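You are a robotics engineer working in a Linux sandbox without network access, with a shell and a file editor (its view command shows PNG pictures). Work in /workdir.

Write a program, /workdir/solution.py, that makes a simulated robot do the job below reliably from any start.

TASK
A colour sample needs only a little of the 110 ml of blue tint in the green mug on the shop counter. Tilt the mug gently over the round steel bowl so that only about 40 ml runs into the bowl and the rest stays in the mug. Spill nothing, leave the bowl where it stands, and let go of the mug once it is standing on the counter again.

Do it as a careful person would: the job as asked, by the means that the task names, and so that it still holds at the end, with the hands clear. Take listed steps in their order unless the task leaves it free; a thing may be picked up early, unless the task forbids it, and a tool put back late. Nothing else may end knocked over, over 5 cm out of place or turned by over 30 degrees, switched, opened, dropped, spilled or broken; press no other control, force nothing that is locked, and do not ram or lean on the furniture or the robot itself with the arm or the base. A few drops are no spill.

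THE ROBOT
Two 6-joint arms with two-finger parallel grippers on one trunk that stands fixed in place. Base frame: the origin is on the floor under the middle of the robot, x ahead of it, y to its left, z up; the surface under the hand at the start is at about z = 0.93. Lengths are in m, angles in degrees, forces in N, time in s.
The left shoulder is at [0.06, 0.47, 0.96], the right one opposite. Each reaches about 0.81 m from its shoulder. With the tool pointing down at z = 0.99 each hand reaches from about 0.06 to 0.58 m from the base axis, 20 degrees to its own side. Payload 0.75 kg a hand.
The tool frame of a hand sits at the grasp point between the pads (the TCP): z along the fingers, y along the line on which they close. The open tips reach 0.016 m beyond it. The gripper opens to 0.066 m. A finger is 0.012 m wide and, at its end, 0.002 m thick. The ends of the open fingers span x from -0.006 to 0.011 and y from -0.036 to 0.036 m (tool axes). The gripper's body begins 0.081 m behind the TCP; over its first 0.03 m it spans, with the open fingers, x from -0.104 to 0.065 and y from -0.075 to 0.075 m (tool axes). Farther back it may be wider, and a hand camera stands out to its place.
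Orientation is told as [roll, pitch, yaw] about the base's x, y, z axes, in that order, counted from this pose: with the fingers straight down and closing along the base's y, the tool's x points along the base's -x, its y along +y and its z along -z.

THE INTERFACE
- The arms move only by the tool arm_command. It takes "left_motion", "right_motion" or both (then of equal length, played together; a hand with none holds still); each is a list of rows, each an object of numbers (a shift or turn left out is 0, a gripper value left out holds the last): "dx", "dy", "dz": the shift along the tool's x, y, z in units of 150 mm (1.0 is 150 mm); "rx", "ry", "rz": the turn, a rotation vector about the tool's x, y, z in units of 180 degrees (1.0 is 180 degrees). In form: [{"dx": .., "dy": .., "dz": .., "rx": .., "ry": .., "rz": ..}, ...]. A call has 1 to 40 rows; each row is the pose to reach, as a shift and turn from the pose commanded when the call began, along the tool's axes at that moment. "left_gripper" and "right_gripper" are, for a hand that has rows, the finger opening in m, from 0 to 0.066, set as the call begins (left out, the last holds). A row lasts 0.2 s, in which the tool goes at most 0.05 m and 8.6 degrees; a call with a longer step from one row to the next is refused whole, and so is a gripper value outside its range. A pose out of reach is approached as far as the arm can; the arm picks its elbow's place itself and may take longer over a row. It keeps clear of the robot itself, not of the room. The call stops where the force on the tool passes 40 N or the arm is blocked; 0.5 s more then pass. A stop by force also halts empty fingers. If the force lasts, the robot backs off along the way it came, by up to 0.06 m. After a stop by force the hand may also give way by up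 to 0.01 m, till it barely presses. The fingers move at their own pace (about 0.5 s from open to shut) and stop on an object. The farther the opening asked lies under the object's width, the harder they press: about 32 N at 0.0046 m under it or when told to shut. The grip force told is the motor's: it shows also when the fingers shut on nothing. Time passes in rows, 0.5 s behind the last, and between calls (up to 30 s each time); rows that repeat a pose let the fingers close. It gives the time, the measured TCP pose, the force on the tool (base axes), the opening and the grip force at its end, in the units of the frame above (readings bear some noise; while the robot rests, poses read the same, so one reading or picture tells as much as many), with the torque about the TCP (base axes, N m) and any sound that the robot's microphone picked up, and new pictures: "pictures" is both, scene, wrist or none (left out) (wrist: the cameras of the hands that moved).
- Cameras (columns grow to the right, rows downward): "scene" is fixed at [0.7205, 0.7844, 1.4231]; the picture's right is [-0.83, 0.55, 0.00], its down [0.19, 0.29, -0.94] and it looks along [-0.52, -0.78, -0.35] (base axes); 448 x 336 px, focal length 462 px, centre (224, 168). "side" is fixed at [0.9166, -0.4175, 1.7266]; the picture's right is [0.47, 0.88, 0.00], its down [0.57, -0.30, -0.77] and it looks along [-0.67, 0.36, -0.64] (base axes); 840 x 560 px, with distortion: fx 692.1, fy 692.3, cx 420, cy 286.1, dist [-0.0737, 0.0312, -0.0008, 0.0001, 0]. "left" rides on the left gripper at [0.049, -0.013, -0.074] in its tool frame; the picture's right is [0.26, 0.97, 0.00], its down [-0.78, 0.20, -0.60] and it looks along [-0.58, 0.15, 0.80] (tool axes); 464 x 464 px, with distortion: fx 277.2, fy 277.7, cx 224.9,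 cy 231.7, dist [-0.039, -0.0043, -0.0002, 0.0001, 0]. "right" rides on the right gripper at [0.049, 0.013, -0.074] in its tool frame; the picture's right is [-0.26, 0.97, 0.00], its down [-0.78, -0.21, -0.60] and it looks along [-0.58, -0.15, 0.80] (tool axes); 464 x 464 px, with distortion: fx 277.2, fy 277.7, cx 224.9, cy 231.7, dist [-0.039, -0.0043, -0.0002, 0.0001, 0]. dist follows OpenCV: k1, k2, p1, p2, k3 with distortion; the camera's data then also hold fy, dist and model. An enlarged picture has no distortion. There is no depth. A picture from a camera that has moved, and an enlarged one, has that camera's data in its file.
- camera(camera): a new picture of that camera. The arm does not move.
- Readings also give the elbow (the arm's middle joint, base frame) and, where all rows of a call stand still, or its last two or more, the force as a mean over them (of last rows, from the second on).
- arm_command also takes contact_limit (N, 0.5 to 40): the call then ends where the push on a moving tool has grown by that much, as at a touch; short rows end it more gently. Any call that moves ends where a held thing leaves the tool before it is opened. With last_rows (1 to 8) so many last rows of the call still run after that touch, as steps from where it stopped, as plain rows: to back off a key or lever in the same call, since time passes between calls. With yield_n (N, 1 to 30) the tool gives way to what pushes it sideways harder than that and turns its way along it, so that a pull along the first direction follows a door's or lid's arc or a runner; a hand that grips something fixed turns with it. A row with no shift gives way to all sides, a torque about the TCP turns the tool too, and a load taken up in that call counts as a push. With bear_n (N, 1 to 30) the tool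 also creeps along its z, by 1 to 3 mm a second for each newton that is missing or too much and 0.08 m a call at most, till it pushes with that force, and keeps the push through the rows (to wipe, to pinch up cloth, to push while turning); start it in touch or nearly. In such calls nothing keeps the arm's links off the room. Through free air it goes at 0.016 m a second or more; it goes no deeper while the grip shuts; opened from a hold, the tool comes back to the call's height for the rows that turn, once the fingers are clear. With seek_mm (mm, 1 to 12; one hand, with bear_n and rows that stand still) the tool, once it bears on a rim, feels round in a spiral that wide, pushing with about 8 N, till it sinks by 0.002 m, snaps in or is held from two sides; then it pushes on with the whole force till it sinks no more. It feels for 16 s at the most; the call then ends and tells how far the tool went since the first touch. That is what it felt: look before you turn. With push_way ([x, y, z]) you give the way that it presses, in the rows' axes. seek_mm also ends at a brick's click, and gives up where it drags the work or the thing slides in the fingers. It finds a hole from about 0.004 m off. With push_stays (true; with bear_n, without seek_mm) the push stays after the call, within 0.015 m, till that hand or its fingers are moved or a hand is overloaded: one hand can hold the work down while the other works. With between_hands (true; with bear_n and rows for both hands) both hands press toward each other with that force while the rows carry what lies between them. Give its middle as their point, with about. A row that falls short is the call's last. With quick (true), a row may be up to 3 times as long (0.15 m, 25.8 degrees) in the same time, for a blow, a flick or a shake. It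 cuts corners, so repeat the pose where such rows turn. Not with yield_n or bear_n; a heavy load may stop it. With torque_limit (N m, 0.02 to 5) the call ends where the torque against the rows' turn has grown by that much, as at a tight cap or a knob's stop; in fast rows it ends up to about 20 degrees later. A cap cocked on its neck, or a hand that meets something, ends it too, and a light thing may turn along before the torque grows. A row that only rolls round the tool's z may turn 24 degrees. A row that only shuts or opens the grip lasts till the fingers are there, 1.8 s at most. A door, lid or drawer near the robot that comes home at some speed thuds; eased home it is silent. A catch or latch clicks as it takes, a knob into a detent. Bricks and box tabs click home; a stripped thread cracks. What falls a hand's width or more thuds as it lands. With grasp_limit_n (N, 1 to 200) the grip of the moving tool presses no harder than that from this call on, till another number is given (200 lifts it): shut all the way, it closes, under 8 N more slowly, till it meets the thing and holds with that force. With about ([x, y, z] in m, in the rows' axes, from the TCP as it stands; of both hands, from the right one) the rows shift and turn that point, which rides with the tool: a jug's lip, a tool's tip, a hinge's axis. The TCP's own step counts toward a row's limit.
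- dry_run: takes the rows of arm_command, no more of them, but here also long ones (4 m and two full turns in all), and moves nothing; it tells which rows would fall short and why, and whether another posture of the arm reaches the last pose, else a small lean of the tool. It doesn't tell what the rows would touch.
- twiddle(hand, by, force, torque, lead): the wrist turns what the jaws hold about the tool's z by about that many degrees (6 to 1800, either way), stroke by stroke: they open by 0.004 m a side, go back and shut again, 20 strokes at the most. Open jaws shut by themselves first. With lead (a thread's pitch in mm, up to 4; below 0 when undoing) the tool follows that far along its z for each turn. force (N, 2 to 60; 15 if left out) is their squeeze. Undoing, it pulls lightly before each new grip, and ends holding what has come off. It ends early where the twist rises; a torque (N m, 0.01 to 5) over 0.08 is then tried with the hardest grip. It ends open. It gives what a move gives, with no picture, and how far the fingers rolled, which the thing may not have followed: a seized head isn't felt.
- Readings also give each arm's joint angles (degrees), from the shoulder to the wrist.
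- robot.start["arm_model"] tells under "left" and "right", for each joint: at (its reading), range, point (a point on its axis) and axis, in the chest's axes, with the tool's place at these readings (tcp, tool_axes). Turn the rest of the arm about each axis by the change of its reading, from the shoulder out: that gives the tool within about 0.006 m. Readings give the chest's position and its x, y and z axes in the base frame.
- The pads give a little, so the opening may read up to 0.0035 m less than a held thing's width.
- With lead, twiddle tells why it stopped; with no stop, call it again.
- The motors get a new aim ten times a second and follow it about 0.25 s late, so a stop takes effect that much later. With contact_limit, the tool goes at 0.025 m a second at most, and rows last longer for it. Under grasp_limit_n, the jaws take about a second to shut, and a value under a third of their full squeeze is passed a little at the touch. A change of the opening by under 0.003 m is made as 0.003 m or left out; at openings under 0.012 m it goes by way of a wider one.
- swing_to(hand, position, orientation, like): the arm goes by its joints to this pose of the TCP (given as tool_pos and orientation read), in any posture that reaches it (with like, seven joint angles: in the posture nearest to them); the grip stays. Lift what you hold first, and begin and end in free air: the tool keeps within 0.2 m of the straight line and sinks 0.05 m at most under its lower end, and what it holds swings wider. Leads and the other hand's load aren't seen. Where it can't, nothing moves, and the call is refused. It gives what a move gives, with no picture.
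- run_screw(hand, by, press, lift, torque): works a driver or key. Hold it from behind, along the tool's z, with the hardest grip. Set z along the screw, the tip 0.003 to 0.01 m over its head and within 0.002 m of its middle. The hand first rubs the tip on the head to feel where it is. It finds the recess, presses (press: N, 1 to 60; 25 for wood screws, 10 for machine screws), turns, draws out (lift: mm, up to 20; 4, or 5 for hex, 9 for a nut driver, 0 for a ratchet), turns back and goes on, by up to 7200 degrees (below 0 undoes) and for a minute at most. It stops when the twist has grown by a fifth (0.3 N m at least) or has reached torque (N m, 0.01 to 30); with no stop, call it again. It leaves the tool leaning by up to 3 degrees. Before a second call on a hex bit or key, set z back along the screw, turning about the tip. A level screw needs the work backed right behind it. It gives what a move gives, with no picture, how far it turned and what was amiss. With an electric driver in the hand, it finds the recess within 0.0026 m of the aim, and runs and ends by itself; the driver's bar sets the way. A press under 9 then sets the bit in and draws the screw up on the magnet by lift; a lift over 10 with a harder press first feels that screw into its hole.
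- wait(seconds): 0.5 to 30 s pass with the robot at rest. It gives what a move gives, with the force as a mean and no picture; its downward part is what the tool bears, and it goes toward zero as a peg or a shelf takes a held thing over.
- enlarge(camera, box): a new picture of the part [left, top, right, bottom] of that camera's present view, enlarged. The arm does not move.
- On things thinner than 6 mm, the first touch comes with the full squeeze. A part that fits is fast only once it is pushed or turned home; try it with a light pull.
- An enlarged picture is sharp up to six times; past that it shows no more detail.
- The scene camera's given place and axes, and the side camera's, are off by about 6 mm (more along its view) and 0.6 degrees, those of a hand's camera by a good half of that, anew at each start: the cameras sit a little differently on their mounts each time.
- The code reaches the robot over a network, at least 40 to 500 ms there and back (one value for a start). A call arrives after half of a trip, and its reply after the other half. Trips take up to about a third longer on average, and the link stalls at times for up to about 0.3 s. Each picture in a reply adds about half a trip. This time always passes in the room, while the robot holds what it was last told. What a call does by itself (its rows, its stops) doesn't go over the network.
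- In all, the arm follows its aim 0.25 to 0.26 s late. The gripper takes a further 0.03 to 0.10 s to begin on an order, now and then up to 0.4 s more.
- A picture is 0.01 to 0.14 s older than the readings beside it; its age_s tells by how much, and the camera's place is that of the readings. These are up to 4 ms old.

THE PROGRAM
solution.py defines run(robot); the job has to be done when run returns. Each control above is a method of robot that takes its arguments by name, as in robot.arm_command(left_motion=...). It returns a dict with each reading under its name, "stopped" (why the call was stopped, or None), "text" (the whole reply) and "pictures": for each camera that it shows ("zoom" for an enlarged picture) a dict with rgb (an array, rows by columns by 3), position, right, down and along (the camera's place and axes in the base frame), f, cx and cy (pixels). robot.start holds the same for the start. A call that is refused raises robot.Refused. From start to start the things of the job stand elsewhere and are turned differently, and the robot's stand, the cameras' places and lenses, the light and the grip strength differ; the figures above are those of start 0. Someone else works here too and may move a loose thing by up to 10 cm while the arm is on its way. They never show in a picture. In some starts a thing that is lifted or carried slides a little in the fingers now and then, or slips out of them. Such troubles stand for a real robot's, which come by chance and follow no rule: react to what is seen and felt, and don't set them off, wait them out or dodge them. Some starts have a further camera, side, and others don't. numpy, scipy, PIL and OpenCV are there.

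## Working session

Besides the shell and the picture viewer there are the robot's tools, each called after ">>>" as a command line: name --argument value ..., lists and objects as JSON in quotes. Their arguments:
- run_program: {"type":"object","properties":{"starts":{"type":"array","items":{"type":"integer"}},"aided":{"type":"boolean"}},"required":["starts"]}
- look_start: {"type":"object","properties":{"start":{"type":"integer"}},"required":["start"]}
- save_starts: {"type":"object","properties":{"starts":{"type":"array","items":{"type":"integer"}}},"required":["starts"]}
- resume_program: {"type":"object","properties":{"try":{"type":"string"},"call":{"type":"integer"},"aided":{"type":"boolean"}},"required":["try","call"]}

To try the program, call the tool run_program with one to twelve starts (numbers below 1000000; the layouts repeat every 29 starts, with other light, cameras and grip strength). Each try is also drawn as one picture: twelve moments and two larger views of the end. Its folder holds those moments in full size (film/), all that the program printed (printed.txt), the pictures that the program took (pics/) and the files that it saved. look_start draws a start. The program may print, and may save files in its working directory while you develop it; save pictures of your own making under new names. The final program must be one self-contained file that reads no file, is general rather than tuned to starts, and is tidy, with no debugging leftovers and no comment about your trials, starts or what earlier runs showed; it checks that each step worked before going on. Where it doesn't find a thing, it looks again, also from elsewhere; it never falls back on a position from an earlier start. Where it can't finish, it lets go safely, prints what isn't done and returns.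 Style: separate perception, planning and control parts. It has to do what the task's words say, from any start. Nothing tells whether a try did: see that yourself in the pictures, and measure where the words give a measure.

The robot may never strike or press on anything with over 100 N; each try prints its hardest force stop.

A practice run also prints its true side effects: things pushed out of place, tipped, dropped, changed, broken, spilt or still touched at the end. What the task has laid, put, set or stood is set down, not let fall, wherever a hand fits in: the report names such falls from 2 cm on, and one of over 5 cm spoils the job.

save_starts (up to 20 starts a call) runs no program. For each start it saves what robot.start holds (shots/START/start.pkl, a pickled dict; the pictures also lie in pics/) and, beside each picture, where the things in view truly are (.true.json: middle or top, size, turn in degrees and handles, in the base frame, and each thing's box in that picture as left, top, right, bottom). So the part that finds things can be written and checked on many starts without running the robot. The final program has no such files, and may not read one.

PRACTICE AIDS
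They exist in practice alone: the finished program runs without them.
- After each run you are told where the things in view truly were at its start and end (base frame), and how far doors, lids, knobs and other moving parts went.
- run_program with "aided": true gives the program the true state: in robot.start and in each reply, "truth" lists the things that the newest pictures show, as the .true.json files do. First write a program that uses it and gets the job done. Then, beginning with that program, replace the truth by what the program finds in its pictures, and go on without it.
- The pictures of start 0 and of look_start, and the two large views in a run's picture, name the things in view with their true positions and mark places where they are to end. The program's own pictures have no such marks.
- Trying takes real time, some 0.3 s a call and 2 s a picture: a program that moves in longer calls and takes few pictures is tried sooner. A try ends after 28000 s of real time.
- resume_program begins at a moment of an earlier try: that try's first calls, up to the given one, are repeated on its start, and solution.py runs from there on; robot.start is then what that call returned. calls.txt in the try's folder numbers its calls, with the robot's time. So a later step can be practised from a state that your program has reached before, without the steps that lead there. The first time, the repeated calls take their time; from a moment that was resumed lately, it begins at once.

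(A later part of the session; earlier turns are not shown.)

```bash
cd /workdir && ls && ls dev runs && cat dev/xlib.py
```

```text
dev
pics
runs
shots
solution.py
start0
dev:
e1.py
e2.py
e3.py
e4.py
e5.py
m1.png
m2.png
m3.png
mont.py
p1.py
rect.py
truth.py
xlib.py

runs:
003_start0
004_start10
004_start6
005_start18
006_start26
007_start0
007_start22
007_start4
import numpy as np, cv2, time, pickle
from scipy.spatial.transform import Rotation as Rot
np.set_printoptions(precision=4, suppress=True, linewidth=160)
R0=np.diag([-1.,1,-1]); Z=np.array([0,0,1.])
def rpy(o): return Rot.from_euler('xyz',o,degrees=True).as_matrix()@R0
def torpy(R): return Rot.from_matrix(R@R0).as_euler('xyz',degrees=True)
def rot(ax,deg): ax=np.array(ax,float); return Rot.from_rotvec(ax/np.linalg.norm(ax)*np.radians(deg)).as_matrix()
def rv(R): return Rot.from_matrix(R).as_rotvec()
class Arm:
    def __init__(s,robot,side):
        s.r=robot; s.side=side; s.last=robot.start
        s.p,s.R=s.meas()
    def meas(s): return np.array(s.last[s.side+'_tool_pos']),rpy(s.last[s.side+'_orientation'])
    def rows(s,poses):
        out=[]
        for p,R in poses:
            d=s.R.T@(p-s.p)/0.15; w=rv(s.R.T@R)/np.pi
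            out.append(dict(zip(('dx','dy','dz','rx','ry','rz'),map(float,[*d,*w]))))
        return out
    def play(s,poses,grip=None,**kw):
        for i in range(0,len(poses),40):
            ch=poses[i:i+40]; a={s.side+'_motion':s.rows(ch)}
            if grip is not None: a[s.side+'_gripper']=grip
            k=dict(kw)
            if i+40<len(poses): k.pop('pictures',None)
            s.last=s.r.arm_command(**a,**k); s.p,s.R=ch[-1]
            if s.last['stopped']: print('STOPPED',s.last['stopped']); s.p,s.R=s.meas(); break
        return s.last
    def line(s,p,R,v=0.03,w=6,hold=0):
        p=np.array(p,float); ww=rv(R@s.R.T)
        n=max(1,int(np.ceil(max(np.linalg.norm(p-s.p)/v,np.degrees(np.linalg.norm(ww))/w))))
        return [(s.p+(p-s.p)*k/n,Rot.from_rotvec(ww*k/n).as_matrix()@s.R) for k in range(1,n+1)]+[(p,R)]*hold
    def go(s,p,R=None,v=0.03,w=6,hold=0,**kw):
        return s.play(s.line(p,s.R if R is None else R,v,w,hold),**kw)
    def rep(s,tag=''):
        p,R=s.meas(); l=s.last; d=s.side
        print(tag,'t',l['time_s'],'p',p,'err mm',((p-s.p)*1000).round(1),'rot',np.degrees(rv(R@s.R.T)).round(1),'q',l[d+'_joint angles'],'F',l[d+'_ft_force'],'M',l[d+'_moment'],'w',l[d+'_width'],l[d+'_finger_force'])
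def mugbowl(T):
    T=T['things'] if isinstance(T,dict) else T
    m=[t for t in T if t['name']=='mug'][0]; b=[t for t in T if 'bowl' in t['name']][0]
    y=np.radians(m['yaw']); return np.array(m['centre'][:2])-0.019*np.array([np.cos(y),np.sin(y)]),y,np.array(b['centre'][:2])
def az(a): return np.array([np.cos(a),np.sin(a),0])
def Rz(d): c,s=np.cos(np.radians(d)),np.sin(np.radians(d)); return np.array([[c,-s,0],[s,c,0],[0,0,1.]])
def Ry(d): c,s=np.cos(np.radians(d)),np.sin(np.radians(d)); return np.array([[c,0,s],[0,1.,0],[-s,0,c]])
def ik(side,p,R,prev=None):
    sg=-1 if side=='left' else 1
    S=np.array([.06,-.47*sg,.96]); W=p-0.1997*R[:,2]-S
    w=np.degrees(np.arctan2(W[1],W[0])); r=np.hypot(W[0],W[1]); D=np.hypot(r,W[2]); L1,L2=.3059,.3
    slack=L1+L2-D; D=min(D,L1+L2-1e-6)
    a=np.degrees(np.arctan2(r,W[2])); b1=np.degrees(np.arccos((L1**2+D*D-L2**2)/(2*L1*D))); b2=np.degrees(np.arccos((L2**2+D*D-L1**2)/(2*L2*D)))
    q2=a-b1-11.25; f=a+b2
    M=(Rz(w)@Ry(f)).T@R
    q6=np.degrees(np.arccos(M[2,2])); r5=np.degrees(np.arctan2(M[1,2],M[0,2])); r7=np.degrees(np.arctan2(M[2,1],-M[2,0]))
    q=np.array([sg*w,q2,f-q2,sg*r5,q6,sg*r7])
    if prev is not None: q[[3,5]]=prev[[3,5]]+(q[[3,5]]-prev[[3,5]]+180)%360-180
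    return q,slack
def grip_in_mug(s,alpha,depth):
    t=np.array([0,s,0.]); c,sn=np.cos(np.radians(alpha)),np.sin(np.radians(alpha))
    z=-Z*c+t*sn; x=t*c+Z*sn
    return np.array([0.037,0,-depth]),np.column_stack([x,np.cross(z,x),z])
def mugpose(lip,psi,eta,theta):
    R=Rz(eta)@Ry(theta)@Rz(-psi); return lip-R@(0.039*az(np.radians(psi))),R
def lipz(theta):
    th=np.radians(theta); return 1.018+min(0.095*np.cos(th),0.062/max(np.tan(th),1e-3))
def project(pic,P):
    d=np.asarray(P)-pic['position']; z=d@pic['along']
    return np.stack([pic['cx']+pic['f']*(d@pic['right'])/z,pic['cy']+pic['f']*(d@pic['down'])/z],-1)
def zoom_on(robot,cam,P,rad,pic=None):
    pic=pic or robot.start['pictures'][cam]; u=project(pic,P); h=pic['f']*rad/((P-pic['position'])@pic['along'])
    H,W=pic['rgb'].shape[:2]
    return robot.enlarge(camera=cam,box=[int(max(0,u[0]-h)),int(max(0,u[1]-h)),int(min(W,u[0]+h)),int(min(H,u[1]+h))])
def wrap(a): return (a+180)%360-180
def mini_plan(side,m,hy,b,alpha,depth,sides=(1,-1),rels=(150,165,180)):
    out=[]
    for s in sides:
        gp,gR=grip_in_mug(s,alpha,depth)
        for phi in range(0,360,10):
            h=wrap(hy-phi)
            if abs(h)<45: continue
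            o=np.array([*m,1.025]); R=Rz(phi)
            q0,k0=ik(side,o+R@gp+Z*0.06,R@gR)
            if k0<0.015 or abs(q0[5])>165 or q0[4]>120: continue
            for rel in rels:
                psi=-s*rel
                if abs(wrap(h-psi))<70: continue
                for eta in range(120,241,10):
                    prev=q0; qs=[];sl=[]
                    for f in (.33,.66,1):
                        R=Rz(phi+f*wrap(eta-psi-phi))@Rz(psi)@Ry(45*f)@Rz(-psi)
                        o1,_=mugpose(np.array([*b,lipz(45)]),psi,eta,45); oo=(o+Z*0.06)*(1-f)+o1*f
                        q,k=ik(side,oo+R@gp,R@gR,prev); prev=q; qs.append(q); sl.append(k)
                    for th in (55,65,75,82):
                        oo,R=mugpose(np.array([*b,lipz(th)]),psi,eta,th)
                        q,k=ik(side,oo+R@gp,R@gR,prev); prev=q; qs.append(q); sl.append(k)
                    qs=np.array(qs)
                    sc=min(min(sl)*500,168-abs(qs[:,5]).max(),168-abs(q0[5]),168-abs(qs[:,3]).max(),qs[:,4].min()-15,124-qs[:,4].max(),124-q0[4])
                    out.append((round(sc,1),s,phi,psi,eta,h,q0.round(),qs[2].round(),qs[-1].round()))
    out.sort(key=lambda x:-x[0]); return out
def qmeas(a): q=a.last[a.side+'_joint angles']; return np.array(q[:2]+q[3:])
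def qerr(a):
    q=qmeas(a); qc,_=ik(a.side,a.p,a.R,q); return (qc-q).round(1)
def settle(a,p,R,n=4,tol=0.002,**kw):
    for i in range(n):
        pm,Rm=a.meas(); e=p-pm; w=rv(R@Rm.T)
        if np.linalg.norm(e)<tol and np.linalg.norm(w)<0.012: break
        a.go(a.p+e,Rot.from_rotvec(w).as_matrix()@a.R,v=0.008,hold=1,**kw)
def swing(a,p,R):
    q0,_=ik(a.side,p,R)
    a.last=a.r.swing_to(hand=a.side,position=list(p),orientation=list(torpy(R)),like=[*q0[:2],0,*q0[2:]]); a.p,a.R=p,R
def handle_tool(h,alpha):
    c,sn=np.cos(np.radians(alpha)),np.sin(np.radians(alpha))
    z=-Z*c-h*sn; x=h*c-Z*sn
    return np.column_stack([x,np.cross(z,x),z])
def fk(side,q):
    sg=-1 if side=='left' else 1
    S=np.array([.06,-.47*sg,.96]); A=Rz(sg*q[0]); F=A@Ry(q[1]+q[2])
    R=F@Rz(sg*q[3])@Ry(q[4])@Rz(sg*q[5])
    return S+A@Ry(q[1]+11.25)@Z*.3059+F@Z*.3+R@Z*.1997,R
FR=np.array([0.2,0.6,0.35,0.25,0.25,0.25])
class JArm(Arm):
    def __init__(s,*a): super().__init__(*a); s.s=np.zeros(6)
    def follow(s,poses,ff=1.0,**kw):
        qm=qmeas(s); qc,_=ik(s.side,s.p,s.R,qm); bias=qc-qm-FR*s.s
        q0,_=ik(s.side,*poses[0],qm); out=[]; prev=qm; n=len(poses)-1
        for k,(p,R) in enumerate(poses[1:]):
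            q,_=ik(s.side,p,R,prev); q=q+(qm-q0)*max(0,1-(k+1)/min(n,6))
            s.s=np.clip(s.s+(q-prev)/0.15,-1,1); prev=q
            out.append(fk(s.side,q+bias+FR*s.s))
        r=s.play(out,**kw); s.want=poses[-1]
        pm,Rm=s.meas()
        print('  t',r['time_s'],'err',((pm-poses[-1][0])*1e3).round(1),np.degrees(rv(Rm@poses[-1][1].T)).round(1),'off',qerr(s),'s',s.s.round(0),'q',qmeas(s).round(),'F',round(np.linalg.norm(r[s.side+'_ft_force'])),'w',r[s.side+'_width'],r[s.side+'_finger_force'])
        if r['stopped']: raise RuntimeError(r['stopped'])
        return r
    def to(s,p,R,v=0.015,w=4,**kw):
        p0,R0_=s.meas(); ww=rv(R@R0_.T)
        n=max(2,int(np.ceil(1.5*max(np.linalg.norm(p-p0)/v,np.degrees(np.linalg.norm(ww))/w))))
        return s.follow([(p0+(p-p0)*f,Rot.from_rotvec(ww*f).as_matrix()@R0_) for f in ease(n)],**kw)
def ease(n): return 0.5-0.5*np.cos(np.pi*np.linspace(0,1,n+1))
```

```bash
cd /workdir && cat dev/e5.py dev/truth.py dev/mont.py dev/rect.py; ls runs/007_start0 runs/007_start0/pics
```

```text
def run(robot):
    L=JArm(robot,'left'); log=[]
    def tr(r,tag):
        t=[t for t in r['truth'] if t['name']=='mug']; print(tag,[(t['centre'],t['yaw'],t['tilt']) for t in t])
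        log.append((tag,r)); pickle.dump(log,open('log.pkl','wb'))
    print('fk check',fk('left',qmeas(L))[0]-L.meas()[0])
    m,yaw,b=mugbowl(robot.start['truth']); o=np.array([*m,1.025]); out=np.degrees(np.arctan2(m[1]-.47,m[0]-.06))
    s,alpha,depth=-1,35,0.018; gp,gR=grip_in_mug(s,alpha,depth)
    phi=[out+90-d for d in (35,25,45,15,55,65,75,85,95) if abs(wrap(np.degrees(yaw)-(out+90-d)))>50][0]
    P=o+Rz(phi)@gp; G=Rz(phi)@gR
    def look(tag,o):
        r=L.to(o+Rz(phi)@np.array([0.01,0.0,0.10]),G,pictures='wrist'); tr(r,tag)
        r=zoom_on(robot,'left',o,0.08,r['pictures']['left']); tr(r,tag+'zoom')
    swing(L,P+Z*0.12,G)
    look('look',o)
    tr(L.to(P+Z*0.06,G,grip=0.04,pictures='wrist'),'hover')
    tr(L.to(P,G,v=0.01,pictures='wrist'),'down')
    tr(L.go(L.p,grip=0.0,hold=5,pictures='wrist'),'shut')
    p0,G0=L.p,L.R
    L.to(P+Z*0.04,G,v=0.008); tr(L.to(P+Z*0.04,G,v=0.008,pictures='wrist'),'lift')
    psi=165; eta=phi+psi; lip=o+Rz(eta)@np.array([0.039,0,0])
    def pose(t):
        l=lip.copy(); l[2]=0.97+0.095*np.cos(np.radians(t)); oo,R=mugpose(l,psi,eta,t); return oo+R@gp,R@gR
    th0=0; top=int(robot.start['pictures']['side']['position'][0]*1e4)%3*3+69
    for th in [20,40,50,55]+list(range(60,top+1,3))+[top,top,top-6,top-12,50,40,20,0]:
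        n=max(3,int(abs(th-th0)/(1.5 if th<55 else 0.5)))
        L.follow([pose(th0+(th-th0)*f) for f in ease(n)]); th0=th
        robot.wait(seconds=1.5); r=robot.camera(camera='left'); r.update({k:v for k,v in L.last.items() if k not in r}); tr(r,f'th{th}')
    L.to(P+Z*0.01,G,v=0.008); L.go(p0,G0,v=0.005,hold=2); L.rep('set')
    tr(L.go(L.p,grip=0.04,hold=4,pictures='wrist'),'open')
    L.to(P+Z*0.07,G)
    look('after',o)
import pickle,json,glob,numpy as np
def things(s):
    out=[]
    for f in sorted(glob.glob(f'/workdir/shots/{s}/pics/*.true.json')):
        for t in json.load(open(f))['things']:
            if not any(t['name']==o['name'] and t['centre']==o['centre'] for o in out): out.append(t)
    return out
def start(s): return pickle.load(open(f'/workdir/shots/{s}/start.pkl','rb'))
def mugbowl(s):
    T=things(s); m=[t for t in T if t['name']=='mug'][0]; b=[t for t in T if 'bowl' in t['name']][0]
    y=np.radians(m['yaw']); return np.array(m['centre'][:2])-0.019*np.array([np.cos(y),np.sin(y)]),y,np.array(b['centre'][:2])
import sys,cv2,numpy as np
def mont(files,cols,out,scale=1.0,labels=None):
    ims=[cv2.imread(f) if isinstance(f,str) else f for f in files]
    h=max(i.shape[0] for i in ims); w=max(i.shape[1] for i in ims)
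    rows=(len(ims)+cols-1)//cols
    M=np.zeros((rows*h,cols*w,3),np.uint8)
    for k,i in enumerate(ims):
        i=i.copy()
        t=labels[k] if labels else (files[k][-28:] if isinstance(files[k],str) else str(k))
        cv2.putText(i,t,(3,14),0,0.5,(0,0,0),3);cv2.putText(i,t,(3,14),0,0.5,(0,255,255),1)
        M[k//cols*h:k//cols*h+i.shape[0],k%cols*w:k%cols*w+i.shape[1]]=i
    if scale!=1: M=cv2.resize(M,None,fx=scale,fy=scale,interpolation=cv2.INTER_AREA if scale<1 else cv2.INTER_CUBIC)
    cv2.imwrite(out,M)
if __name__=='__main__':
    mont(sys.argv[4:],int(sys.argv[2]),sys.argv[1],float(sys.argv[3]))
from xlib import *
from truth import mugbowl as mb
import json
def load(p):
    j=json.load(open(p+'.json')); j={k:(np.array(v) if isinstance(v,list) else v) for k,v in j.items()}; j['rgb']=cv2.imread(p+'.png')[:,:,::-1].copy(); return j
if __name__=='__main__':
  outs=[]
  for st,p in ((0,'../runs/003_start0/pics/005_zoom'),(0,'../runs/003_start0/pics/002_zoom')):
    pic=load(p); m,y,b=mb(st)
    r,z=np.meshgrid(np.arange(-60,100,.25)/1e3,np.arange(20,-120,-.25)/1e3)
    P=np.array([*m,1.025])+r[...,None]*az(y)+z[...,None]*Z
    u=project(pic,P).astype(np.float32); im=cv2.remap(pic['rgb'][:,:,::-1].copy(),u[...,0],u[...,1],cv2.INTER_LINEAR)
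    for k in range(0,640,40): cv2.line(im,(k,0),(k,560),(255,255,0),1)
    for k in range(0,560,40): cv2.line(im,(0,k),(640,k),(255,255,0),1)
    outs.append(im)
  cv2.imwrite('m1.png',outs[0])
runs/007_start0:
calls.txt
film
film.png
log.pkl
pics
printed.txt
solution.py

runs/007_start0/pics:
000_left.json
000_left.png
000_right.json
000_right.png
000_scene.json
000_scene.png
000_side.json
000_side.png
002_left.json
002_left.png
003_zoom.json
003_zoom.png
004_left.json
004_left.png
006_left.json
006_left.png
007_left.json
007_left.png
010_left.json
010_left.png
014_left.json
014_left.png
018_left.json
018_left.png
021_left.json
021_left.png
025_left.json
025_left.png
029_left.json
029_left.png
```

```bash
cd /workdir && python3 dev/mont.py dev/m1.png 4 1.0 runs/007_start0/pics/{002_left,003_zoom,004_left,006_left,007_left,010_left,014_left,018_left,021_left,025_left,029_left}.png; python3 dev/mont.py dev/m2.png 4 1.0 $(ls runs/007_start4/pics/*.png | grep -v 000_);  python3 dev/mont.py dev/m3.png 4 1.0 $(ls runs/007_start22/pics/*.png | grep -v 000_)
```

```text
(no output)
```

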